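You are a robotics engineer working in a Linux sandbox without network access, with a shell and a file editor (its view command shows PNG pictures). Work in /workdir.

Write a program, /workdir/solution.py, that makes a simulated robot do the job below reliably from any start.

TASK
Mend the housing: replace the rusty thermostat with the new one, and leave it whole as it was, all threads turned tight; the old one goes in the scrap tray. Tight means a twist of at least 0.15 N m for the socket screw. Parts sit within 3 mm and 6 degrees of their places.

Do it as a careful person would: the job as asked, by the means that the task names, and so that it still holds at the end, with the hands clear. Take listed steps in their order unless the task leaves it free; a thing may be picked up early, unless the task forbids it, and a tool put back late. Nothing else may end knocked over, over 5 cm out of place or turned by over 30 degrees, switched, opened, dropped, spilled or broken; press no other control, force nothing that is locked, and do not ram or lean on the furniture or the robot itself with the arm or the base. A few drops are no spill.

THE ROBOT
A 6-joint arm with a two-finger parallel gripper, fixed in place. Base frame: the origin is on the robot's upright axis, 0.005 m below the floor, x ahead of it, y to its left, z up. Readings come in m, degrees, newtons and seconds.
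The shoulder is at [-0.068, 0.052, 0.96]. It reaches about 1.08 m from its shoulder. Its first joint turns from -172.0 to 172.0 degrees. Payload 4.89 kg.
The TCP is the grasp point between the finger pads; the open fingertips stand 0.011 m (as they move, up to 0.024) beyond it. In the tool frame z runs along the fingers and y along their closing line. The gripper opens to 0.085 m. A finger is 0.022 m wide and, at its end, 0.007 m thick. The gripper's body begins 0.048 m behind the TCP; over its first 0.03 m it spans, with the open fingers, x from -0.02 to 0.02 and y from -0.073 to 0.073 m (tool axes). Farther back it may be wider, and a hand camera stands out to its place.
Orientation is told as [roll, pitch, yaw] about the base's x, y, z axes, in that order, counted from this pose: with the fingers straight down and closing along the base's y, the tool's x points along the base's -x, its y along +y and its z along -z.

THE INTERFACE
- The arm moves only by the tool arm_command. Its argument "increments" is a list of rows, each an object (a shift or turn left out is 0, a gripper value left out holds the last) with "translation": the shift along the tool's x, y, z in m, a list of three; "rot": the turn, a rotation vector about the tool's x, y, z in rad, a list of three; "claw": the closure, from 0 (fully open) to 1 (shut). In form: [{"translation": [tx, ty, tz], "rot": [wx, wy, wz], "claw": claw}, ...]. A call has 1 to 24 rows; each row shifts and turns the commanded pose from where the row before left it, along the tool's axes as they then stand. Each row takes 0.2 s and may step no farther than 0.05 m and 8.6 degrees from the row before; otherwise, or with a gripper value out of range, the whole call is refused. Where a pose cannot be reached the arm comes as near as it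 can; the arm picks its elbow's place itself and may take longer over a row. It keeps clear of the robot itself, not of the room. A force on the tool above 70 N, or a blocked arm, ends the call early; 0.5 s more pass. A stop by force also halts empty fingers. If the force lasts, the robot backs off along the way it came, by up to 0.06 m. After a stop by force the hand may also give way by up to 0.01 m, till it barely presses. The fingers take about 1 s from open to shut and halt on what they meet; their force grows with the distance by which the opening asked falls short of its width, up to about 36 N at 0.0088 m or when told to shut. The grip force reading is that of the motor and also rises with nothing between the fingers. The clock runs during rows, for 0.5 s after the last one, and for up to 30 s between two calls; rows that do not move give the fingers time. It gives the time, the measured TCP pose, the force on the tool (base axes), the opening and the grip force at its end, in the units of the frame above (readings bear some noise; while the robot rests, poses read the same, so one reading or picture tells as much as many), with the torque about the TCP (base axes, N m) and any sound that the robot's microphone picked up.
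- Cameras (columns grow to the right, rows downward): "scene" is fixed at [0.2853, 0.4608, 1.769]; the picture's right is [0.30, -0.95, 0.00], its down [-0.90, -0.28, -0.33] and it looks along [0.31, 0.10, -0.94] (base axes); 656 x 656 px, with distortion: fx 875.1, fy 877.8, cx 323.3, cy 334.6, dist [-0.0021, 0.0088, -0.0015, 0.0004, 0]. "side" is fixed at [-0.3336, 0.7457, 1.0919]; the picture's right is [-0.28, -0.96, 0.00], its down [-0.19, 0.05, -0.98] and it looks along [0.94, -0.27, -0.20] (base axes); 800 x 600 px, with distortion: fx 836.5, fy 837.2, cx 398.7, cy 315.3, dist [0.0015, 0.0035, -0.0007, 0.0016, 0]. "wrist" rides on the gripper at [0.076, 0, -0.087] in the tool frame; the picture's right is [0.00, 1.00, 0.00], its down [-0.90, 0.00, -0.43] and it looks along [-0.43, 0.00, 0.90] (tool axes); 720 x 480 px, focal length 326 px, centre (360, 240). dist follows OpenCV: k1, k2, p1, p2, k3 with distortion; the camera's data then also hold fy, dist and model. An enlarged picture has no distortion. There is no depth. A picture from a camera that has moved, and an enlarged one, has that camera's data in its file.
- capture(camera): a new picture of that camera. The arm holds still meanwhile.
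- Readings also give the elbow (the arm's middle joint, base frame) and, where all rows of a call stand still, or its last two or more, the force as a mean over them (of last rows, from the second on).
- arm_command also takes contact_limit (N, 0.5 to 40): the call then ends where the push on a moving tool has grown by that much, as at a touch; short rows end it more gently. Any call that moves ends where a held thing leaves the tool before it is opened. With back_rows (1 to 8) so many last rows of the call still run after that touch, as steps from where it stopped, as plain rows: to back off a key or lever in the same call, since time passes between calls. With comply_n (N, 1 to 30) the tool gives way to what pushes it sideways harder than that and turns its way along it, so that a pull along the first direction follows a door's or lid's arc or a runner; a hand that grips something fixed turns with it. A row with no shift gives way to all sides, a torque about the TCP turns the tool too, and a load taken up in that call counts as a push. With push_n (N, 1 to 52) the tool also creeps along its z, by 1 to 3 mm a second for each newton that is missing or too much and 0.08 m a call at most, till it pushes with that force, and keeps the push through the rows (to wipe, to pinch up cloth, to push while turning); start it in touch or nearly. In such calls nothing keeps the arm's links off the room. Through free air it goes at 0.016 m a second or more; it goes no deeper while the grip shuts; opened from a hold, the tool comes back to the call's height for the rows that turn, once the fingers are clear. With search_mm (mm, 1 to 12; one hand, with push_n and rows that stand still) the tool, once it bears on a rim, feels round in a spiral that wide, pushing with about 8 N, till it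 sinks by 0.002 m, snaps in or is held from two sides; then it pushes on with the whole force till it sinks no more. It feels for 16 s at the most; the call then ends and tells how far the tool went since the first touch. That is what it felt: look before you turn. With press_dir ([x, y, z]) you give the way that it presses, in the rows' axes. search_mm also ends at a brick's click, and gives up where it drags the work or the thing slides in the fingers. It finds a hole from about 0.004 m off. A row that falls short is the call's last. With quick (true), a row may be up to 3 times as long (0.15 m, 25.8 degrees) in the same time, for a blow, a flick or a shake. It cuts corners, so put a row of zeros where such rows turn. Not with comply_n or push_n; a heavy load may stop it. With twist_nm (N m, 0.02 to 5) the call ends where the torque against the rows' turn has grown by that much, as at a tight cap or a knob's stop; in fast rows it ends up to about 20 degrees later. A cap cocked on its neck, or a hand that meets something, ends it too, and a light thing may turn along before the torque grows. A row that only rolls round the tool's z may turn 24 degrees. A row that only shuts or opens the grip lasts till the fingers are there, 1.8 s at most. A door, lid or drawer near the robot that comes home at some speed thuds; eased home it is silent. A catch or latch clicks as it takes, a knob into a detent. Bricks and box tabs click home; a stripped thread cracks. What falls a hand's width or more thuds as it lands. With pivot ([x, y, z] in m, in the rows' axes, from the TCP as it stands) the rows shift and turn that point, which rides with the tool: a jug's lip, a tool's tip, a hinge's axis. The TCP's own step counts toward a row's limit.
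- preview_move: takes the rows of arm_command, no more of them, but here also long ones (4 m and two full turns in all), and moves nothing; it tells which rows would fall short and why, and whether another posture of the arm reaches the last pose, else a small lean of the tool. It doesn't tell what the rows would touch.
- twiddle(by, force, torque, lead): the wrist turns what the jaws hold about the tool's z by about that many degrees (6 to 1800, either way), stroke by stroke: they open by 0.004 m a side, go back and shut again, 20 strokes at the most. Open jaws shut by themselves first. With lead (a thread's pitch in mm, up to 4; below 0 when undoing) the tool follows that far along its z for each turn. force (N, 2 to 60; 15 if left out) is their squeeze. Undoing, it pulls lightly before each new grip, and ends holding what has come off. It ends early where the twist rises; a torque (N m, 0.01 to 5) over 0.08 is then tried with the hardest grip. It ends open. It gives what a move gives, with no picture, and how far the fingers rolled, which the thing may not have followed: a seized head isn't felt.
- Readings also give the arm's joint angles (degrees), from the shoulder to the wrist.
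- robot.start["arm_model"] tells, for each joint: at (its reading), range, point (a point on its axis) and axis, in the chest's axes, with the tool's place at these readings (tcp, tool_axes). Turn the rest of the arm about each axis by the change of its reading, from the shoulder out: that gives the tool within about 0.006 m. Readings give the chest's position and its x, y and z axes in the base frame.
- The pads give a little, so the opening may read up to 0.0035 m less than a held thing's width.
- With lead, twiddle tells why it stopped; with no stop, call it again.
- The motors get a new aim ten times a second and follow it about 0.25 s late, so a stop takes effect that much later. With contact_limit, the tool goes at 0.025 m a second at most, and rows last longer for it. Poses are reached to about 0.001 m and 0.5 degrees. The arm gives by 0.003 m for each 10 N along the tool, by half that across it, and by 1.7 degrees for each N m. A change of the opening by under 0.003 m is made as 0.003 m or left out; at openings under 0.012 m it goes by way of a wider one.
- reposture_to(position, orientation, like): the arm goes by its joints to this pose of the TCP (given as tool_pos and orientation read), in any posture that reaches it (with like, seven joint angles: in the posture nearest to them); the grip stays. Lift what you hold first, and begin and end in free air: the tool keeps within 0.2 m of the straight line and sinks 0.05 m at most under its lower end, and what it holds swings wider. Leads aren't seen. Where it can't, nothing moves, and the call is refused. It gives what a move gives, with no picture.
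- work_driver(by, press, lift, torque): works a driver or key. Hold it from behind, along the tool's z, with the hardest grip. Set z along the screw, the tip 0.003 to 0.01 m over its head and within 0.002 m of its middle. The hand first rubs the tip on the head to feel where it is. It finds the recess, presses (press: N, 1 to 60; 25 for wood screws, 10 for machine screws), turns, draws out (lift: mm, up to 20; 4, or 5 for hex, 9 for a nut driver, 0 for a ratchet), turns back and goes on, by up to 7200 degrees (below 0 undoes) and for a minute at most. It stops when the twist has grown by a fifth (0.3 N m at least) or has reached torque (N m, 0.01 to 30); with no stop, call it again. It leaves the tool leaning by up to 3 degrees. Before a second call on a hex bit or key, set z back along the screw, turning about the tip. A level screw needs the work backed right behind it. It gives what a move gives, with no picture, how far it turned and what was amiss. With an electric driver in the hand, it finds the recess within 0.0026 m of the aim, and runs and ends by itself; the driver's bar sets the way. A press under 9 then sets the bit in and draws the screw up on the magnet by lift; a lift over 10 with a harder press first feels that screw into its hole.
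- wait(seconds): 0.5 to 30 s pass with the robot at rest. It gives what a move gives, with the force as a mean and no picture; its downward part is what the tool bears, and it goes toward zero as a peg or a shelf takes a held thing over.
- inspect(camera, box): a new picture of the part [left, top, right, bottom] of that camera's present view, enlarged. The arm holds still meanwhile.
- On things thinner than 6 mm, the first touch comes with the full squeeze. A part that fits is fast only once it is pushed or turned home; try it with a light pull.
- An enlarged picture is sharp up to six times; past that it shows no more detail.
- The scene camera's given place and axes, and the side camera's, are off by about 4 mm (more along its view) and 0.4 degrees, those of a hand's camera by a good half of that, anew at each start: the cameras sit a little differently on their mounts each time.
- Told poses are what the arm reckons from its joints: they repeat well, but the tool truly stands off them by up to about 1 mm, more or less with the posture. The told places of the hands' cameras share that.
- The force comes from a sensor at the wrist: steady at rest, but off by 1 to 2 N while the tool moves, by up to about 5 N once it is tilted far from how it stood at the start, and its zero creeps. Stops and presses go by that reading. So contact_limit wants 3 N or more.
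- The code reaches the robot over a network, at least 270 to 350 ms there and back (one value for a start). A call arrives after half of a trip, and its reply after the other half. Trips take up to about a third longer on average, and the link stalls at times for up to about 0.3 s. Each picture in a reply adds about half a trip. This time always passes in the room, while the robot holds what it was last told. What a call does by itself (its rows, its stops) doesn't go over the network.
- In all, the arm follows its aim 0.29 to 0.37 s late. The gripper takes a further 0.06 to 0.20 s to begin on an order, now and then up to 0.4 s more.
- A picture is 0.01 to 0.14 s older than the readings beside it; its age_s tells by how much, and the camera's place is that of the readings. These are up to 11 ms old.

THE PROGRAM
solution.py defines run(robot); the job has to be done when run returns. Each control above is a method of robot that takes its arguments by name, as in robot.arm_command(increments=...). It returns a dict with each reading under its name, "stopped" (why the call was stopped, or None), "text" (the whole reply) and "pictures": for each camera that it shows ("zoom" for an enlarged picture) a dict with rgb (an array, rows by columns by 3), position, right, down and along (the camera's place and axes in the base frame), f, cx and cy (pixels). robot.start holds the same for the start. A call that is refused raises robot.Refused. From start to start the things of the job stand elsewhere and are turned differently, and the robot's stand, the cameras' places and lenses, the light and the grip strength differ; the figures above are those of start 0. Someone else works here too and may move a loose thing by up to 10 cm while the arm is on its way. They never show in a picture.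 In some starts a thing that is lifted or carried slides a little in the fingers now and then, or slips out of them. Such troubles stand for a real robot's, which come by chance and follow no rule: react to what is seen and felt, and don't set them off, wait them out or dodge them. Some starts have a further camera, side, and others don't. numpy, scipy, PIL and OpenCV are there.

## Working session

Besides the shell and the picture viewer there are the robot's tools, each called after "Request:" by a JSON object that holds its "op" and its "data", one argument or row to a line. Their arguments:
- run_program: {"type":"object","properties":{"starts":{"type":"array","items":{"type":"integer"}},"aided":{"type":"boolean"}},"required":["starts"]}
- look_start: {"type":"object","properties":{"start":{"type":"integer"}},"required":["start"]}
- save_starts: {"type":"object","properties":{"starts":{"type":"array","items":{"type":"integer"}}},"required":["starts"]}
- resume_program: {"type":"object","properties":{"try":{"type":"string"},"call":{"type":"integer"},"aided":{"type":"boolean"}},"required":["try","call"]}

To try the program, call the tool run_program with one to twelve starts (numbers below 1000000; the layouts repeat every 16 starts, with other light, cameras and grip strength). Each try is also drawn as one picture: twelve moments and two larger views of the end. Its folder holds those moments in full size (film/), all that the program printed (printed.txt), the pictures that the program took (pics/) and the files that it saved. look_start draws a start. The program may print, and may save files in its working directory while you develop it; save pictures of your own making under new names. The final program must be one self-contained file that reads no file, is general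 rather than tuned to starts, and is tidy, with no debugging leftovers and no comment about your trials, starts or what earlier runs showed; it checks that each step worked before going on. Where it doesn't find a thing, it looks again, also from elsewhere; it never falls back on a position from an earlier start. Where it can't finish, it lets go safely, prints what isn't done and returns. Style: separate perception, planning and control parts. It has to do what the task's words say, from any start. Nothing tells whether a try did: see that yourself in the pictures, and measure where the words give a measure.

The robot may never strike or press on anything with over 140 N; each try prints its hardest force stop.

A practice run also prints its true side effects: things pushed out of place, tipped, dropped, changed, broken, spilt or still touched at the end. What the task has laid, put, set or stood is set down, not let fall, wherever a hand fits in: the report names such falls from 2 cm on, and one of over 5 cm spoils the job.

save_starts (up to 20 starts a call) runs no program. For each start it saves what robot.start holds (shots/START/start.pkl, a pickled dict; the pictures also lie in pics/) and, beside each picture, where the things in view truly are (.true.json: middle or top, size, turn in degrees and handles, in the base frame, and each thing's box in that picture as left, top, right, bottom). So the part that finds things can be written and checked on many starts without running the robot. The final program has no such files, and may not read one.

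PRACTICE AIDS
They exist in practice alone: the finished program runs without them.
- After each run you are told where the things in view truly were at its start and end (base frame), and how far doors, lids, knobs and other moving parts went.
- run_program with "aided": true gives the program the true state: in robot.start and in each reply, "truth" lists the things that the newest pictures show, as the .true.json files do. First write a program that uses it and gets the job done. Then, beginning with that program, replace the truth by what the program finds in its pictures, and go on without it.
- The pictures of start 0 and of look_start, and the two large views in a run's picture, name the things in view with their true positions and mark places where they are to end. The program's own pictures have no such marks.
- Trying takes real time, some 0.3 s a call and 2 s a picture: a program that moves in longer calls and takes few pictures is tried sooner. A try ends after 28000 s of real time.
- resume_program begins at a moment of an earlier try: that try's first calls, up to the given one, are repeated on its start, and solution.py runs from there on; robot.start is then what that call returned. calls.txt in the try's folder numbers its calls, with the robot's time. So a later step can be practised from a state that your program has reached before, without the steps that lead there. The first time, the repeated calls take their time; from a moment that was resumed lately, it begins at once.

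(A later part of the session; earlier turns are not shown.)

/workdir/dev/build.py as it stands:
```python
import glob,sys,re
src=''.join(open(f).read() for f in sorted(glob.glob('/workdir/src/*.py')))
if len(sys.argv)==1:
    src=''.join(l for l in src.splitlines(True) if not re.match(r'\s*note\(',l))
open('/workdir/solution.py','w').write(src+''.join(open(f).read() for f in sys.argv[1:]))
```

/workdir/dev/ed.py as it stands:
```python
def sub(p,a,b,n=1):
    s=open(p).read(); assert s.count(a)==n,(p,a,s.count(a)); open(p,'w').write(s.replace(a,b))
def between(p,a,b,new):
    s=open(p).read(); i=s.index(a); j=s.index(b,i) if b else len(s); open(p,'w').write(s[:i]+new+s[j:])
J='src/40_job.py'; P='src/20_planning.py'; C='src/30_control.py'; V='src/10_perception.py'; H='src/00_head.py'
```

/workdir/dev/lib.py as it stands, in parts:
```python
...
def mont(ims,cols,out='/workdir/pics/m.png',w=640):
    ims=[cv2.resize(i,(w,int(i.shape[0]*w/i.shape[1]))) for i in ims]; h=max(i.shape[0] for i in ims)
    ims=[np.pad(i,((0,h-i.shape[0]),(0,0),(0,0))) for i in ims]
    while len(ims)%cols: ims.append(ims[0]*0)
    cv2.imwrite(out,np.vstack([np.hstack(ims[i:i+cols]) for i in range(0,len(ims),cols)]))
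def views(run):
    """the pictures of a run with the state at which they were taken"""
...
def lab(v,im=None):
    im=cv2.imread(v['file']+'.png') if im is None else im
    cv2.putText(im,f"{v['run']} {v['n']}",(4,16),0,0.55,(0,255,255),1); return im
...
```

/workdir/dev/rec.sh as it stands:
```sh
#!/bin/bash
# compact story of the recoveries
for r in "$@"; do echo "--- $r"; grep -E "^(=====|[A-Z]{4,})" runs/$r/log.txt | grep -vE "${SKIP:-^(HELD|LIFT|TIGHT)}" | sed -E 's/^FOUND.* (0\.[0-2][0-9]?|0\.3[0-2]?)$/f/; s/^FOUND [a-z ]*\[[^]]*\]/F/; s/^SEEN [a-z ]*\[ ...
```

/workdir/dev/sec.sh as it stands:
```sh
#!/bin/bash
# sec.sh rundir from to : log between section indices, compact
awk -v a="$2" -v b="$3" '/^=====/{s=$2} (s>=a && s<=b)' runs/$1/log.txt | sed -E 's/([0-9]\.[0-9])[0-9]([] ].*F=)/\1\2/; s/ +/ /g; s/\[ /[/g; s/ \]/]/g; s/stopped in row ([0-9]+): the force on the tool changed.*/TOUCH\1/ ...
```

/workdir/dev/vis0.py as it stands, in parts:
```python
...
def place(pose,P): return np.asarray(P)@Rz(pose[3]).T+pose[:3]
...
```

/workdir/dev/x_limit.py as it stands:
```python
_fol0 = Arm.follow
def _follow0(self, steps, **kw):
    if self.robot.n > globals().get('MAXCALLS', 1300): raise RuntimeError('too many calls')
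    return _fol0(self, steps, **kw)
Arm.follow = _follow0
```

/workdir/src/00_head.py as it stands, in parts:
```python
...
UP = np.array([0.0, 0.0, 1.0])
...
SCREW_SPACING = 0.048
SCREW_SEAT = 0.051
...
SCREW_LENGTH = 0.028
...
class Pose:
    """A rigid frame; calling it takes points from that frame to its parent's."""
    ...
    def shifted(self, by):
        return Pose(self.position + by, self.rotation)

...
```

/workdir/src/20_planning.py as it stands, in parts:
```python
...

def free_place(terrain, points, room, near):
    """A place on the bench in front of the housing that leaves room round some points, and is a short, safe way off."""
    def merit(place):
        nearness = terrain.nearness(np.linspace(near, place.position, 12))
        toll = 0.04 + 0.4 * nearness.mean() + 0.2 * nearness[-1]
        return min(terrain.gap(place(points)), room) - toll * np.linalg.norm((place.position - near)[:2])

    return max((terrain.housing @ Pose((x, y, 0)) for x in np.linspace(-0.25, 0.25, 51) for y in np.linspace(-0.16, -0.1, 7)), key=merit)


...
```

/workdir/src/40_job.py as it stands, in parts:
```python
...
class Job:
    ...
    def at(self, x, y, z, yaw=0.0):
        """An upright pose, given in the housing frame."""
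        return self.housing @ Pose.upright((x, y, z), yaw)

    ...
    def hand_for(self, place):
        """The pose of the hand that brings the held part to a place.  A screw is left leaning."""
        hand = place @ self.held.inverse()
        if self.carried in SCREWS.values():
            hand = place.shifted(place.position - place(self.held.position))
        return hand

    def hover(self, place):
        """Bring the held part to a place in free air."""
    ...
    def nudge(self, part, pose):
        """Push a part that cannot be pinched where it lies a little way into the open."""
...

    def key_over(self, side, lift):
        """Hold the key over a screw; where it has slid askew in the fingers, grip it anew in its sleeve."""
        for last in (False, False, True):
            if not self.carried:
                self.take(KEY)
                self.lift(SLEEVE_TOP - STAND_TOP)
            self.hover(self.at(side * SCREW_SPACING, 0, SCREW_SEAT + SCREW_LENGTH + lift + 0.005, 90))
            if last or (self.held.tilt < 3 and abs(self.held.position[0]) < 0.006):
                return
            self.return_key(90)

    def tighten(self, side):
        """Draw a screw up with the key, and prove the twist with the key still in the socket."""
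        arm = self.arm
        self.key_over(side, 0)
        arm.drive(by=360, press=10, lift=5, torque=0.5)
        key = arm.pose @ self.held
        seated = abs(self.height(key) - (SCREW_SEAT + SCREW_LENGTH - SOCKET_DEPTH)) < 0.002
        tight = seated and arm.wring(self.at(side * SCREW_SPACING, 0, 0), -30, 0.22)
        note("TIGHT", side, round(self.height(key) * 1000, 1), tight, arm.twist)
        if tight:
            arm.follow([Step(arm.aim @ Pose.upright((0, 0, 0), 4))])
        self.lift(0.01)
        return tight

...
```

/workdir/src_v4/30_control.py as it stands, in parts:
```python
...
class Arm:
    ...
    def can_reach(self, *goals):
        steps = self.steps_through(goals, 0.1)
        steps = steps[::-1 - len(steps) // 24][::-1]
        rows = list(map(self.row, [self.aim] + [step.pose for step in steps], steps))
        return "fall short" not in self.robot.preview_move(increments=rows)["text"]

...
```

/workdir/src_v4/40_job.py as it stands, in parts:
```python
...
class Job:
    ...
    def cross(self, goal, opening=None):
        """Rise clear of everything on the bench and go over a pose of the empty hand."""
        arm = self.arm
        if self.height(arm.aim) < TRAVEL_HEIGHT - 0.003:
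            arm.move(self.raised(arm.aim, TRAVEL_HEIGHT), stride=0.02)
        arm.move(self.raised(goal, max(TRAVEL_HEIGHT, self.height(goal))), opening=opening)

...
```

Request:
{"op": "resume_program", "data": {
  "try": "runs/027_start56",
  "call": 367,
  "aided": true
}}

```text
start 56: the program ran to its end; ended at 1458 s after 106 calls; force stops 0; side effects: th key is still touched; picture: runs/029_start56/film.png
truly, at the start (base frame, m): new thermostat middle [0.381, 0.559, 0.759], turned -85.0 degrees; water outlet middle [0.48, 0.621, 0.825], turned -47.0 degrees; socket screw middle [0.448, 0.657, 0.796], turned -47.0 degrees; socket screw middle [0.513, 0.586, 0.796], turned -47.0 degrees; rusty thermostat middle [0.48, 0.621, 0.783], turned -47.0 degrees; scrap top [0.306, 0.765, 0.735], turned -41.0 degrees; hex key middle [0.639, 0.47, 0.804], turned -47.0 degrees
truly, at the end (base frame, m): new thermostat middle [0.48, 0.621, 0.783], turned -47.0 degrees; water outlet middle [0.48, 0.622, 0.825], turned -47.0 degrees; socket screw middle [0.448, 0.657, 0.796], turned -52.0 degrees; socket screw middle [0.513, 0.586, 0.796], turned -103.0 degrees; rusty thermostat middle [0.304, 0.76, 0.763], turned -21.0 degrees; scrap top [0.306, 0.765, 0.735], turned -41.0 degrees; hex key middle [0.505, 0.58, 0.87], turned 109.0 degrees; scrap tray middle [0.306, 0.765, 0.748], turned -41.0 degrees; leaflet middle [0.66, 0.844, 0.863], turned -63.0 degrees
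Done.
```

```bash
cd /workdir && grep -E "^LEAN|^TROUBLE" runs/029_start56/log.txt;  grep -h "\* socket" runs/029_start56/log.txt | sed -E 's/.*\[ *([-0-9]+)\..*yaw ([-0-9]+).*/\1 \2/' | tr '\n' ';'
```

```text
LEAN 3 -1 ('the grip bears no more twist', 18.0) 73.8 2.6 True
LEAN 3 1 ('the grip bears no more twist', 17.0) 73.7 3.8 True
LEAN 2 -1 ('the bit has found no recess', 0.0) 79.0 5.3 False
LEAN 2 1 ('the grip bears no more twist', 3.0) 73.7 3.8 True
LEAN 4 -1 ('the grip bears no more twist', 46.0) 74.3 9.8 True
LEAN 4 1 ('the grip bears no more twist', 33.0) 75.0 10.6 True
LEAN 3 -1 ('the grip bears no more twist', 2.0) 76.1 12.3 True
LEAN 3 1 ('the grip bears no more twist', 74.0) 74.9 11.1 True
448 -16;513 -70;-48 6;47 -43;-48 7;47 -47;-48 1;47 -50;-48 -4;47 -55;
```

```bash
cd /workdir && python3 - <<'E'
exec(open('dev/ed.py').read())
sub(J,"def key_over(self, side, lift):","def key_over(self, side):")
sub(J,"self.key_over(side, 0)","self.key_over(side)",2)
sub(J,'''            self.hover(self.at(side * SCREW_SPACING, 0, SCREW_SEAT + SCREW_LENGTH + lift + 0.005, 90))
''','''            places = leanings(self.at(side * SCREW_SPACING, 0, SCREW_SEAT + SCREW_LENGTH + 0.005, 90))
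            self.hover(next((place for place in places if self.arm.can_reach(self.hand_for(place.shifted(0.01 * UP)))), places[-1]))
''')
sub(P,'''def free_place(''','''def leanings(place):
    """An upright place, and the same leaning toward the robot by as much as a socket allows, to spare reach."""
    hinge = np.cross(place.position, UP) / np.linalg.norm(place.position[:2])
    return [Pose.nudge(place.position, lean * hinge) @ Pose(rotation=place.rotation) for lean in (0, 1, 2, 3)]


def free_place(''')
E
python3 dev/build.py dev/hook.py dev/x_limit.py && python3 -c "import solution"
```

```text
(no output)
```

Request:
{"op": "run_program", "data": {
  "starts": [69,71,77,79,80,81,82,83,84,85,86,87],
  "aided": true
}}

```text
start 69: the program ran to its end; ended at 1127 s after 476 calls; force stops 0; side effects: none; picture: runs/030_start69/film.png
truly, at the start (base frame, m): new thermostat middle [0.553, 0.582, 0.771], turned -50.0 degrees; water outlet middle [0.62, 0.647, 0.837], turned -47.0 degrees; socket screw middle [0.587, 0.682, 0.808], turned -47.0 degrees; socket screw middle [0.652, 0.611, 0.808], turned -47.0 degrees; rusty thermostat middle [0.62, 0.646, 0.796], turned -47.0 degrees; scrap top [0.535, 0.791, 0.747], turned -38.0 degrees
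truly, at the end (base frame, m): new thermostat middle [0.619, 0.646, 0.796], turned -45.0 degrees; water outlet middle [0.62, 0.647, 0.837], turned -47.0 degrees; socket screw middle [0.587, 0.682, 0.808], turned -81.0 degrees; socket screw middle [0.652, 0.611, 0.808], turned -140.0 degrees; rusty thermostat middle [0.53, 0.783, 0.775], turned 147.0 degrees; scrap top [0.535, 0.791, 0.747], turned -38.0 degrees; hex key middle [0.779, 0.496, 0.816], turned -47.0 degrees; scrap tray middle [0.535, 0.791, 0.76], turned -38.0 degrees; leaflet middle [0.865, 0.796, 0.876], turned -60.0 degrees
Done.

start 71: the program ran to its end; ended at 1282 s after 575 calls; force stops 0; side effects: none; picture: runs/030_start71/film.png
truly, at the start (base frame, m): new thermostat middle [0.365, 0.74, 0.761], turned 125.0 degrees; water outlet middle [0.512, 0.673, 0.827], turned -49.0 degrees; socket screw middle [0.48, 0.709, 0.798], turned -49.0 degrees; socket screw middle [0.543, 0.637, 0.798], turned -49.0 degrees; rusty thermostat middle [0.512, 0.673, 0.786], turned -49.0 degrees; scrap top [0.414, 0.9, 0.737], turned -34.0 degrees; hex key middle [0.666, 0.517, 0.806], turned -49.0 degrees
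truly, at the end (base frame, m): new thermostat middle [0.513, 0.673, 0.786], turned 131.0 degrees; water outlet middle [0.512, 0.674, 0.827], turned -49.0 degrees; socket screw middle [0.48, 0.709, 0.798], turned -91.0 degrees; socket screw middle [0.543, 0.637, 0.798], turned 35.0 degrees; rusty thermostat middle [0.411, 0.902, 0.765], turned 65.0 degrees; scrap top [0.414, 0.9, 0.737], turned -34.0 degrees; hex key middle [0.666, 0.518, 0.806], turned -49.0 degrees; leaflet middle [0.723, 0.74, 0.866], turned -38.0 degrees; scrap tray middle [0.414, 0.9, 0.75], turned -34.0 degrees
Done.

start 77: the program ran to its end; ended at 1083 s after 468 calls; force stops 0; side effects: none; picture: runs/030_start77/film.png
truly, at the start (base frame, m): new thermostat middle [0.4, 0.702, 0.776], turned 145.0 degrees; water outlet middle [0.443, 0.791, 0.841], turned -43.0 degrees; socket screw middle [0.408, 0.824, 0.812], turned -43.0 degrees; socket screw middle [0.478, 0.758, 0.812], turned -43.0 degrees; rusty thermostat middle [0.443, 0.791, 0.8], turned -43.0 degrees; scrap top [0.234, 0.889, 0.751], turned -73.0 degrees; hex key middle [0.613, 0.652, 0.82], turned -43.0 degrees
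truly, at the end (base frame, m): new thermostat middle [0.443, 0.791, 0.8], turned 137.0 degrees; water outlet middle [0.443, 0.791, 0.841], turned -43.0 degrees; socket screw middle [0.408, 0.824, 0.812], turned -80.0 degrees; socket screw middle [0.478, 0.758, 0.812], turned -75.0 degrees; rusty thermostat middle [0.231, 0.881, 0.78], turned -15.0 degrees; scrap top [0.234, 0.889, 0.751], turned -73.0 degrees; hex key middle [0.612, 0.651, 0.821], turned -43.0 degrees; scrap tray middle [0.234, 0.889, 0.765], turned -73.0 degrees; leaflet middle [0.56, 1.077, 0.88], turned -27.0 degrees
Done.

start 79: the program ran to its end; ended at 1121 s after 462 calls; force stops 0; side effects: none; picture: runs/030_start79/film.png
truly, at the start (base frame, m): new thermostat middle [0.506, 0.451, 0.772], turned -140.0 degrees; water outlet middle [0.478, 0.663, 0.837], turned -47.0 degrees; socket screw middle [0.445, 0.698, 0.808], turned -47.0 degrees; socket screw middle [0.511, 0.629, 0.808], turned -47.0 degrees; rusty thermostat middle [0.478, 0.663, 0.796], turned -47.0 degrees; scrap top [0.267, 0.753, 0.747], turned -77.0 degrees; hex key middle [0.639, 0.515, 0.816], turned -47.0 degrees
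truly, at the end (base frame, m): new thermostat middle [0.478, 0.664, 0.796], turned 133.0 degrees; water outlet middle [0.477, 0.663, 0.837], turned -46.0 degrees; socket screw middle [0.445, 0.698, 0.808], turned -79.0 degrees; socket screw middle [0.511, 0.629, 0.808], turned -80.0 degrees; rusty thermostat middle [0.262, 0.746, 0.776], turned -19.0 degrees; scrap top [0.267, 0.753, 0.747], turned -77.0 degrees; hex key middle [0.639, 0.515, 0.817], turned -47.0 degrees; scrap tray middle [0.267, 0.753, 0.761], turned -77.0 degrees; leaflet middle [0.699, 0.837, 0.876], turned -67.0 degrees
Done.

start 80: the program ran to its end; ended at 1111 s after 445 calls; force stops 0; side effects: none; picture: runs/030_start80/film.png
truly, at the start (base frame, m): new thermostat middle [0.675, 0.446, 0.778], turned -41.0 degrees; water outlet middle [0.66, 0.583, 0.843], turned -52.0 degrees; socket screw middle [0.631, 0.62, 0.814], turned -52.0 degrees; socket screw middle [0.69, 0.545, 0.814], turned -52.0 degrees; rusty thermostat middle [0.66, 0.583, 0.802], turned -52.0 degrees; scrap top [0.498, 0.706, 0.753], turned -34.0 degrees
truly, at the end (base frame, m): new thermostat middle [0.66, 0.583, 0.802], turned -51.0 degrees; water outlet middle [0.66, 0.583, 0.843], turned -52.0 degrees; socket screw middle [0.631, 0.62, 0.814], turned -75.0 degrees; socket screw middle [0.69, 0.545, 0.814], turned -106.0 degrees; rusty thermostat middle [0.492, 0.701, 0.782], turned -37.0 degrees; scrap top [0.498, 0.706, 0.753], turned -34.0 degrees; hex key middle [0.809, 0.419, 0.823], turned -52.0 degrees; scrap tray middle [0.498, 0.706, 0.767], turned -34.0 degrees; leaflet middle [0.86, 0.737, 0.882], turned -58.0 degrees
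Done.

start 81: the program ran to its end; ended at 1061 s after 432 calls; force stops 0; side effects: none; picture: runs/030_start81/film.png
truly, at the start (base frame, m): new thermostat middle [0.528, 0.585, 0.765], turned 42.0 degrees; water outlet middle [0.669, 0.618, 0.831], turned -52.0 degrees; socket screw middle [0.639, 0.656, 0.802], turned -52.0 degrees; socket screw middle [0.698, 0.58, 0.802], turned -52.0 degrees; rusty thermostat middle [0.669, 0.618, 0.79], turned -52.0 degrees; scrap top [0.479, 0.72, 0.741], turned -69.0 degrees
truly, at the end (base frame, m): new thermostat middle [0.669, 0.618, 0.79], turned 128.0 degrees; water outlet middle [0.669, 0.618, 0.831], turned -53.0 degrees; socket screw middle [0.639, 0.656, 0.802], turned -3.0 degrees; socket screw middle [0.698, 0.58, 0.802], turned -85.0 degrees; rusty thermostat middle [0.475, 0.713, 0.769], turned -33.0 degrees; scrap top [0.479, 0.72, 0.741], turned -69.0 degrees; hex key middle [0.816, 0.456, 0.81], turned -52.0 degrees; scrap tray middle [0.479, 0.72, 0.754], turned -69.0 degrees; leaflet middle [0.813, 0.837, 0.87], turned -65.0 degrees
Done.

start 82: the program ran to its end; ended at 1108 s after 432 calls; force stops 0; side effects: none; picture: runs/030_start82/film.png
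truly, at the start (base frame, m): new thermostat middle [0.395, 0.596, 0.77], turned 148.0 degrees; water outlet middle [0.476, 0.677, 0.835], turned -40.0 degrees; socket screw middle [0.439, 0.708, 0.806], turned -40.0 degrees; socket screw middle [0.513, 0.646, 0.806], turned -40.0 degrees; rusty thermostat middle [0.476, 0.677, 0.794], turned -40.0 degrees; scrap top [0.287, 0.831, 0.745], turned -26.0 degrees; scrap tray middle [0.287, 0.831, 0.759], turned -26.0 degrees; hex key middle [0.654, 0.548, 0.814], turned -40.0 degrees
truly, at the end (base frame, m): new thermostat middle [0.476, 0.677, 0.794], turned 140.0 degrees; water outlet middle [0.476, 0.677, 0.835], turned -39.0 degrees; socket screw middle [0.439, 0.708, 0.806], turned -93.0 degrees; socket screw middle [0.513, 0.646, 0.806], turned -76.0 degrees; rusty thermostat middle [0.282, 0.825, 0.774], turned -18.0 degrees; scrap top [0.287, 0.831, 0.745], turned -26.0 degrees; hex key middle [0.654, 0.548, 0.815], turned -40.0 degrees; scrap tray middle [0.287, 0.831, 0.759], turned -26.0 degrees; leaflet middle [0.622, 0.901, 0.874], turned -50.0 degrees
Done.

start 83: the program ran to its end; ended at 1309 s after 511 calls; force stops 0; side effects: none; picture: runs/030_start83/film.png
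truly, at the start (base frame, m): new thermostat middle [0.545, 0.538, 0.775], turned -20.0 degrees; water outlet middle [0.561, 0.647, 0.841], turned -46.0 degrees; socket screw middle [0.528, 0.681, 0.812], turned -46.0 degrees; socket screw middle [0.594, 0.612, 0.812], turned -46.0 degrees; scrap top [0.387, 0.727, 0.751], turned -24.0 degrees
truly, at the end (base frame, m): new thermostat middle [0.561, 0.647, 0.799], turned -46.0 degrees; water outlet middle [0.561, 0.647, 0.841], turned -46.0 degrees; socket screw middle [0.528, 0.681, 0.812], turned -76.0 degrees; socket screw middle [0.594, 0.612, 0.812], turned -100.0 degrees; rusty thermostat middle [0.381, 0.722, 0.779], turned -28.0 degrees; scrap top [0.387, 0.727, 0.751], turned -24.0 degrees; hex key middle [0.724, 0.5, 0.82], turned -46.0 degrees; scrap tray middle [0.387, 0.727, 0.764], turned -24.0 degrees; leaflet middle [0.65, 0.892, 0.879], turned -63.0 degrees
Done.

start 84: the program ran to its end; ended at 1160 s after 493 calls; force stops 0; side effects: none; picture: runs/030_start84/film.png
truly, at the start (base frame, m): new thermostat middle [0.495, 0.503, 0.777], turned 59.0 degrees; water outlet middle [0.533, 0.608, 0.843], turned -46.0 degrees; socket screw middle [0.5, 0.643, 0.814], turned -46.0 degrees; socket screw middle [0.566, 0.573, 0.814], turned -46.0 degrees; rusty thermostat middle [0.533, 0.608, 0.801], turned -46.0 degrees; scrap top [0.339, 0.745, 0.753], turned -79.0 degrees; hex key middle [0.695, 0.46, 0.822], turned -46.0 degrees
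truly, at the end (base frame, m): new thermostat middle [0.532, 0.608, 0.801], turned 134.0 degrees; water outlet middle [0.533, 0.608, 0.843], turned -47.0 degrees; socket screw middle [0.5, 0.643, 0.814], turned -80.0 degrees; socket screw middle [0.566, 0.573, 0.814], turned -100.0 degrees; rusty thermostat middle [0.334, 0.738, 0.781], turned -24.0 degrees; scrap top [0.339, 0.745, 0.753], turned -79.0 degrees; hex key middle [0.695, 0.461, 0.822], turned -46.0 degrees; scrap tray middle [0.339, 0.745, 0.766], turned -79.0 degrees; leaflet middle [0.634, 0.88, 0.881], turned -33.0 degrees
Done.

start 85: the program ran to its end; ended at 1114 s after 449 calls; force stops 0; side effects: none; picture: runs/030_start85/film.png
truly, at the start (base frame, m): new thermostat middle [0.553, 0.583, 0.776], turned -50.0 degrees; water outlet middle [0.62, 0.647, 0.842], turned -47.0 degrees; socket screw middle [0.587, 0.682, 0.813], turned -47.0 degrees; socket screw middle [0.652, 0.612, 0.813], turned -47.0 degrees; rusty thermostat middle [0.62, 0.647, 0.8], turned -47.0 degrees; scrap top [0.535, 0.791, 0.752], turned -38.0 degrees
truly, at the end (base frame, m): new thermostat middle [0.62, 0.648, 0.8], turned -43.0 degrees; water outlet middle [0.619, 0.647, 0.842], turned -48.0 degrees; socket screw middle [0.587, 0.682, 0.813], turned -80.0 degrees; socket screw middle [0.652, 0.612, 0.813], turned -83.0 degrees; rusty thermostat middle [0.526, 0.788, 0.78], turned 146.0 degrees; scrap top [0.535, 0.791, 0.752], turned -38.0 degrees; hex key middle [0.777, 0.495, 0.821], turned -48.0 degrees; scrap tray middle [0.535, 0.791, 0.765], turned -38.0 degrees; leaflet middle [0.864, 0.797, 0.88], turned -60.0 degrees
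Done.

start 86: the program ran to its end; ended at 1120 s after 446 calls; force stops 0; side effects: none; picture: runs/030_start86/film.png
truly, at the start (base frame, m): new thermostat middle [0.449, 0.563, 0.769], turned 110.0 degrees; water outlet middle [0.424, 0.729, 0.835], turned -42.0 degrees; socket screw middle [0.388, 0.761, 0.806], turned -42.0 degrees; socket screw middle [0.46, 0.697, 0.806], turned -42.0 degrees; rusty thermostat middle [0.424, 0.729, 0.793], turned -42.0 degrees; scrap top [0.263, 0.885, 0.745], turned -57.0 degrees
truly, at the end (base frame, m): new thermostat middle [0.424, 0.729, 0.793], turned 138.0 degrees; water outlet middle [0.424, 0.729, 0.835], turned -42.0 degrees; socket screw middle [0.388, 0.761, 0.806], turned -100.0 degrees; socket screw middle [0.46, 0.697, 0.806], turned -100.0 degrees; rusty thermostat middle [0.261, 0.879, 0.773], turned -17.0 degrees; scrap top [0.263, 0.885, 0.745], turned -57.0 degrees; hex key middle [0.597, 0.594, 0.814], turned -42.0 degrees; scrap tray middle [0.263, 0.885, 0.758], turned -57.0 degrees; leaflet middle [0.584, 0.987, 0.873], turned -59.0 degrees
Done.

start 87: the program ran to its end; ended at 1215 s after 518 calls; force stops 0; side effects: none; picture: runs/030_start87/film.png
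truly, at the start (base frame, m): new thermostat middle [0.365, 0.74, 0.766], turned 125.0 degrees; water outlet middle [0.512, 0.673, 0.832], turned -49.0 degrees; socket screw middle [0.48, 0.709, 0.803], turned -49.0 degrees; socket screw middle [0.543, 0.637, 0.803], turned -49.0 degrees; rusty thermostat middle [0.512, 0.673, 0.79], turned -49.0 degrees; scrap top [0.414, 0.9, 0.742], turned -34.0 degrees
truly, at the end (base frame, m): new thermostat middle [0.512, 0.673, 0.79], turned 131.0 degrees; water outlet middle [0.512, 0.673, 0.832], turned -49.0 degrees; socket screw middle [0.48, 0.709, 0.803], turned -99.0 degrees; socket screw middle [0.543, 0.637, 0.803], turned -108.0 degrees; rusty thermostat middle [0.414, 0.901, 0.77], turned 65.0 degrees; scrap top [0.414, 0.9, 0.742], turned -34.0 degrees; hex key middle [0.667, 0.518, 0.811], turned -49.0 degrees; leaflet middle [0.723, 0.74, 0.87], turned -38.0 degrees; scrap tray middle [0.414, 0.9, 0.755], turned -34.0 degrees
Done.
```

```bash
cd /workdir; cat > dev/odd.sh <<'E'
#!/bin/bash
# only what is out of the ordinary
for r in runs/$1; do echo -n "${r:5}: "; SKIP='^(HELD|LIFT|SEEN|TIGHT.*True|LOWER.*True -?[01]\.)' dev/rec.sh ${r:5} | tail -1 | sed -E 's/L True/L/g; s/a part slipped out of the fingers/slip/g; s/(#[0-9]+\|)+(#[0-9]+\|)/\2/g' | cut -c1-${W:-700}; done
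E
chmod +x dev/odd.sh; dev/odd.sh '030_*'; for r in 71 87 69; do dev/sec.sh 030_start$r 5 5 | grep -B3 -A6 "^LOWER" | cut -c1-150; done
```

```text
030_start69: #6|L 6.1|EASED 0.4|#15|
030_start71: #2|TROUBLE slip|F [108 -7 5] 81 0.54|PINCH 0.013 63 hand 18 26 5 0|F [181 -140 5] 81 0.56|PINCH 0.013 45 hand 36 6 168 0|F [219 -140 13] 0 0.86|#6|L 5.6|EASED -0.2|#15|
030_start77: #6|L 5.7|EASED -0.2|#15|
030_start79: #15|
030_start80: #10|EASED 1.0|#15|
030_start81: #15|
030_start82: #15|
030_start83: #8|TROUBLE slip|f|f|F [147 16 17] 4 0.52|#15|
030_start84: #7|TROUBLE slip|#15|
030_start85: #6|L 5.7|EASED 0.1|#10|L 11.7|EASED 0.3|#15|
030_start86: #8|EASED 1.5|#15|
030_start87: #6|L 4.6|EASED -0.7|#8|EASED 1.7|#10|TROUBLE slip|F [89 -40 13] 0 0.82|#15|
 * rusty thermostat [-234.28 63.1 44.99] yaw 115 tilt 12 [11.99 78.99]
336 t=689.3 arm [17, 4.0] p=[-230.4 55.57 71.29] y=115.0 tl=12.8 F=[-0.77 -0.13 0.5] T=[0.08 -0.11 -0.05] w=12.0 g=30.6 TOUCH15
 * rusty thermostat [-233.62 63.85 34.99] yaw 115 tilt 13 [1.99 68.99]
LOWER rusty thermostat True -0.4
337 t=691.2 arm [3] p=[-230.4 55.57 71.29] y=115.0 tl=12.8 F=[-0.68 -0.45 -0.14] T=[0.04 -0.1 -0.04] w=30.5 g=0.0 
 * rusty thermostat [-238.56 73.42 31.99] yaw 114 tilt 0 [3.99 60.99]
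338 preview_move {'increments': 1} 
339 preview_move {'increments': 2} would fall short: row 2 (row 2: joint 3 at its end (1 is at the shoulder); short by 0.052 m and 7.0 degrees; no cle
340 preview_move {'increments': 2} would fall short: row 2 (row 2: joint 3 at its end (1 is at the shoulder); short by 0.042 m and 5.0 degrees; no cle
341 preview_move {'increments': 2} would fall short: row 2 (row 2: joint 3 at its end (1 is at the shoulder); short by 0.018 m and 2.0 degrees; no cle
 * rusty thermostat [-233.21 63.49 44.81] yaw 115 tilt 12 [10.81 77.81]
212 t=498.6 arm [17, 4.0] p=[-229.9 56.28 72.01] y=115.5 tl=12.6 F=[0.08 -0.07 1.7] T=[-0.02 0.01 0.] w=11.9 g=39.8 TOUCH16
 * rusty thermostat [-233.21 63.49 34.81] yaw 115 tilt 12 [0.81 68.81]
LOWER rusty thermostat True -0.6
213 t=500.6 arm [3] p=[-229.9 56.28 72.01] y=115.5 tl=12.6 F=[-0.02 0.05 1.42] T=[-0.12 -0.04 0.] w=30.4 g=0.2 
 * rusty thermostat [-236.17 75.33 31.81] yaw 114 tilt 0 [3.81 60.81]
214 preview_move {'increments': 1} 
215 preview_move {'increments': 2} would fall short: row 1, 2 (row 1: joint 3 at its end (1 is at the shoulder); short by 0.004 m and 1.0 degrees; no 
216 preview_move {'increments': 2} would fall short: row 2 (row 2: joint 3 at its end (1 is at the shoulder); short by 0.042 m and 5.0 degrees; no cle
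217 preview_move {'increments': 2} would fall short: row 2 (row 2: joint 3 at its end (1 is at the shoulder); short by 0.023 m and 3.0 degrees; no cle
 * rusty thermostat [-161.89 27.06 41.1] yaw -167 tilt 1 [12.1 70.1]
215 t=492.3 arm [16, 4.0] p=[-162.0 26.49 70.2] y=-166.2 tl=0.7 F=[-0.56 -0.16 -1.2] T=[0.05 -0.05 0.] w=12.0 g=30.6 TOUCH13
 * rusty thermostat [-161.15 26.38 33.1] yaw -167 tilt 1 [4.1 62.1]
LOWER rusty thermostat True 0.3
216 t=494.2 arm [3] p=[-162.0 26.41 70.2] y=-166.1 tl=0.7 F=[-0.35 -0.56 -1.34] T=[0.05 -0.05 0.] w=30.4 g=0.0 
 * rusty thermostat [-161.15 26.38 32.1] yaw -166 tilt 0 [4.1 61.1]
217 preview_move {'increments': 1} 
218 preview_move {'increments': 2} would fall short: row 2 (row 2: joint 3 at its end (1 is at the shoulder); short by 0.035 m and 0.0 degrees; no cle
219 preview_move {'increments': 2} 
220 t=497.6 arm [6] p=[-158.9 13.02 174.7] y=-166.2 tl=0.0 F=[-0.84 -0.32 -1.5] T=[0.02 -0.13 -0.02] w=30.4 g=0.0 
```

```bash
cd /workdir && cat > /tmp/v.py <<'E'
exec(open('/workdir/dev/lib.py').read())
vs=[v for v in views('030_start82') if 'seen_at' in v['stack']]
print([(v['n'],v['stack'][-6:-3]) for v in vs])
mont([lab(v) for v in vs[1:7]],3,w=560)
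E
python3 /tmp/v.py
```

```text
[(39, ['<lambda>', 'turn_key', 'take']), (160, ['<lambda>', 'remove_outlet', 'take']), (188, ['<lambda>', 'scrap_old', 'take']), (239, ['<lambda>', 'seat', 'take']), (254, ['<lambda>', 'seat', 'sits']), (270, ['<lambda>', 'seat', 'take']), (284, ['<lambda>', 'seat', 'sits']), (297, ['<lambda>', 'insert_screw', 'take']), (345, ['<lambda>', 'insert_screw', 'take']), (393, ['tighten', 'key_over', 'take'])]
```

View /workdir/pics/m.png

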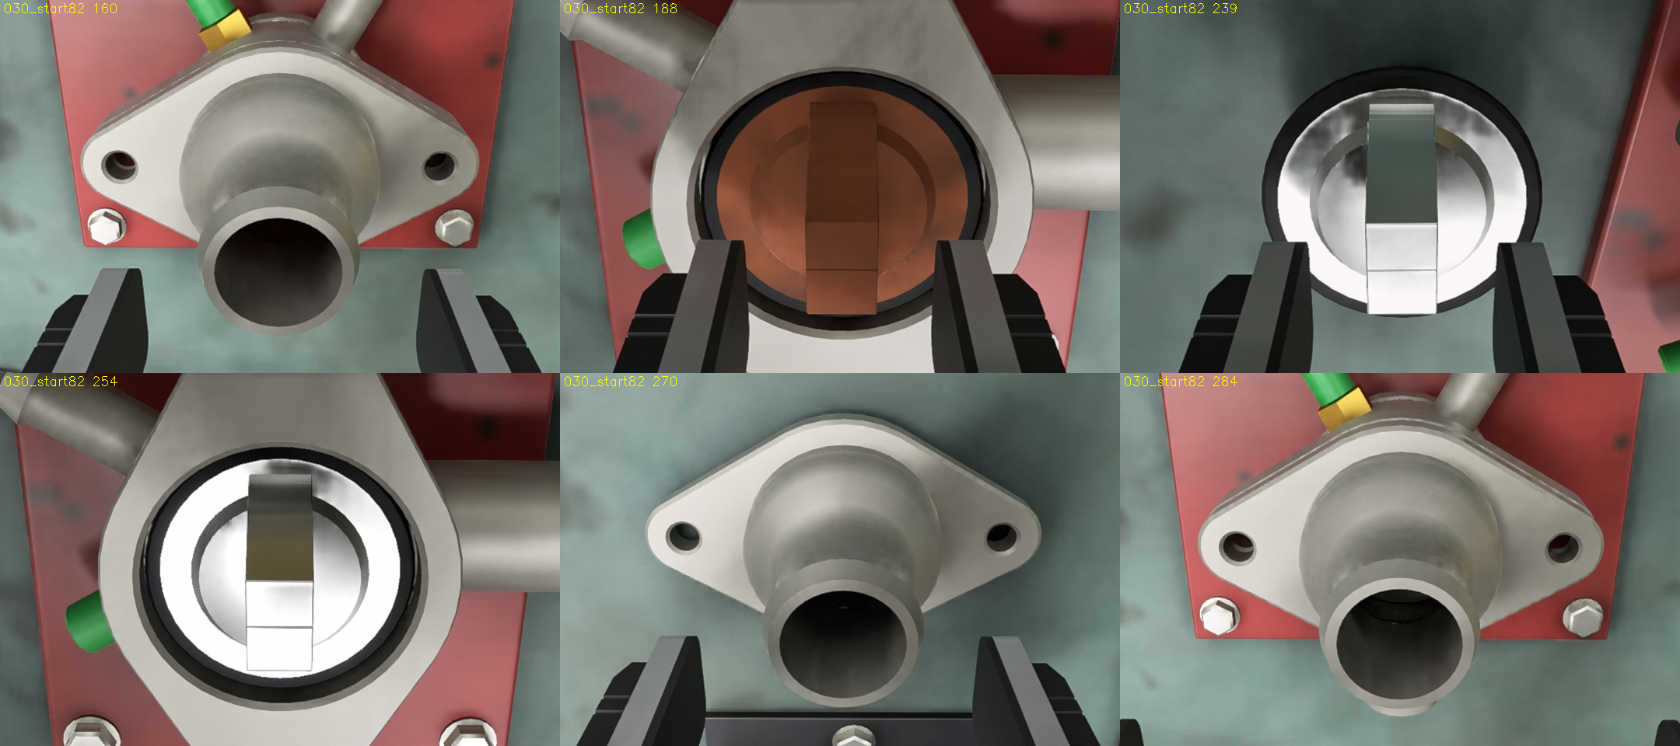

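```bash
cd /workdir && rm -rf src_v5 && cp -r src src_v5 && python3 dev/build.py && awk 'length>120{print FILENAME":"FNR": "$0}' src/*.py | grep -v "note(" | cut -c5-; python3 - <<'E'
import re,ast,collections
s=open('/workdir/solution.py').read(); t=ast.parse(s)
c=collections.Counter(re.findall(r'[A-Za-z_]\w*',s))
names=[n.name for n in ast.walk(t) if isinstance(n,(ast.FunctionDef,ast.ClassDef))]+[x.id for n in t.body if isinstance(n,ast.Assign) for x in n.targets if isinstance(x,ast.Name)]
print([n for n in names if c[n]<2])
E
```

```text
00_head.py:125:     return ConvexHull([(middle[0] + i * x, middle[1] + j * y, z) for z, x, y in profile for i in (1, -1) for j in (1, -1)])
00_head.py:164: FIXED_SOLIDS = [block((0, *PLATE_HALF), (PLATE_TOP, *PLATE_HALF)), drum((0, 0.033), (0.048, 0.033)), flange(0.048, OUTLET_SEAT),
00_head.py:174: LEAFLET_SOLIDS = [block((0, 0.6, 0.2), (rise + 0.01, 0.6, 0.2), middle=(0, 0.2 + rise)) for rise in np.arange(0, 0.27, 0.01)]
10_perception.py:258:             + 0.2 * np.mean(stand < 0.6 * bolts.max()) + 0.3 * share_red([(*KEY_SLEEVE, STAND_TOP + KEY_LENGTH - 0.008)]))
10_perception.py:415:     grid = np.array([level_grid(housing @ Pose((0, -0.04, 0)), (0.42, 0.23), z, 0.003) for z in np.arange(0.006, 0.1, 0.01)])
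10_perception.py:418:         after.channels["change"] = np.sqrt(cv2.GaussianBlur(changes(before, after, housing.position[2]), (0, 0), 200 * size))
10_perception.py:460:     maps = np.array([cv2.GaussianBlur(cv2.dilate(each.astype(np.float32), np.ones((3, 3))), (0, 0), 1) for each in maps])
10_perception.py:478:         return sum(layers[way, y:y + view.size[1], x:x + view.size[0]] for way, (x, y) in zip(ways, shifts)) / (len(ways) + 20)
10_perception.py:510:     fit = max((refined(refined(pose, rough, (5, 3)).pose, fine, (5, 4)) for pose in body_guesses(rough, body, near)[:16]),
20_planning.py:54:         return np.clip(np.round(self.housing.local(points)[:, :2] * 1000) + self.HALF, 0, 2 * self.HALF - 1).astype(np.int32)
20_planning.py:111:     """Ways for the hand, with some points riding on it, to above the goal that clear things by a gap; the safest first."""
20_planning.py:113:         poses = [start] + [step.pose for ends in zip(stops, stops[1:]) for step in straight_steps(*ends, bearing, 0.015)]
20_planning.py:141:     holds = sorted(((x, bite) for x in (0, 0.004, -0.004, 0.007, -0.007) for bite in (0.01, 0.007, 0.005, 0.0035, 0.0025)),
20_planning.py:148:                     (grip(points) @ solid.equations[:, :3].T < -solid.equations[:, 3] - 0.001).all(1).any() for solid in part.body.solids):
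20_planning.py:177:         if not all(-0.003 < terrain.headroom(corners + share * push * way, 0, from_aside=True) < 0.019 for share in (0.3, 0.6, 1)):
20_planning.py:179:         openness = sum(terrain.headroom(corners + push * way, margin) > -0.003 for margin in (0.001, 0.004, 0.009, 0.015))
20_planning.py:186:                 start = course @ hand.shifted((course.local(corners[corners[:, 2] > level])[:, 0].min() - front - 0.004, 0, 0))
20_planning.py:209:             pose = Pose.upright((0, 0, 0), np.degrees(np.arctan2(spot[1], spot[0])) + turn) @ Pose.nudge(turn=(0, lean, 0)) @ held
20_planning.py:210:             yield pose.shifted(spot - (*pose(part.body.height / 2 * UP)[:2], pose(corners_of(part.body.solids))[:, 2].min()))
20_planning.py:226:     return max((terrain.housing @ Pose((x, y, 0)) for x in np.linspace(-0.25, 0.25, 51) for y in np.linspace(-0.16, -0.1, 7)), key=merit)
40_job.py:37:             things[part.name] = (self.loose[part.name], part.body.solids + [drum((0, reach), (part.body.height, reach))])
40_job.py:89:         for x, y, z in ((0, -0.08, 0.26), (-0.15, -0.04, 0.23), (0.15, -0.04, 0.23), (0.16, -0.14, 0.2), (-0.2, -0.12, 0.2)):
40_job.py:120:         return find_outlet(view, frame, half) if part is OUTLET else find_thermostat(view, frame, half, rusty=part is OLD)
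40_job.py:232:                   for route in low_routes(self.terrain(part, drift=drift), arm.aim, self.hand_for(place), arm.bearing, points, gap))
40_job.py:289:             if terrain.headroom(hand(points), 0.004) > -0.002 and self.arm.can_reach(hand.shifted((depth + 0.05) * UP), hand):
40_job.py:316:         return self.terrain(part, max(LEAFLET_FOOT, self.housing.local(pose(corners_of(part.body.solids)))[:, 1].max() + 0.03))
40_job.py:338:                 fit = find_body(self.close_views(part, point, sides), part.body, point, self.housing.position[2] + np.array([0, PLATE_TOP]))
40_job.py:353:         return all(np.linalg.norm(change.position) > 0.01 or change.tilt + abs(wrapped(change.yaw, 180)) > 15 for change in changes)
40_job.py:478:             self.hover(next((place for place in places if self.arm.can_reach(self.hand_for(place.shifted(0.01 * UP)))), places[-1]))
40_job.py:529:         arm.move(self.raised(middle @ Pose.upright((0, 0, 0), -way * SWING), self.height(arm.aim)), opening=SCREW.opening)
40_job.py:594:         self.put(free_place(self.terrain(OUTLET), points_of(FLANGE_EDGES), 0.035, self.housing.position), 0.008, snug=False)
['__call__', '__matmul__']
```

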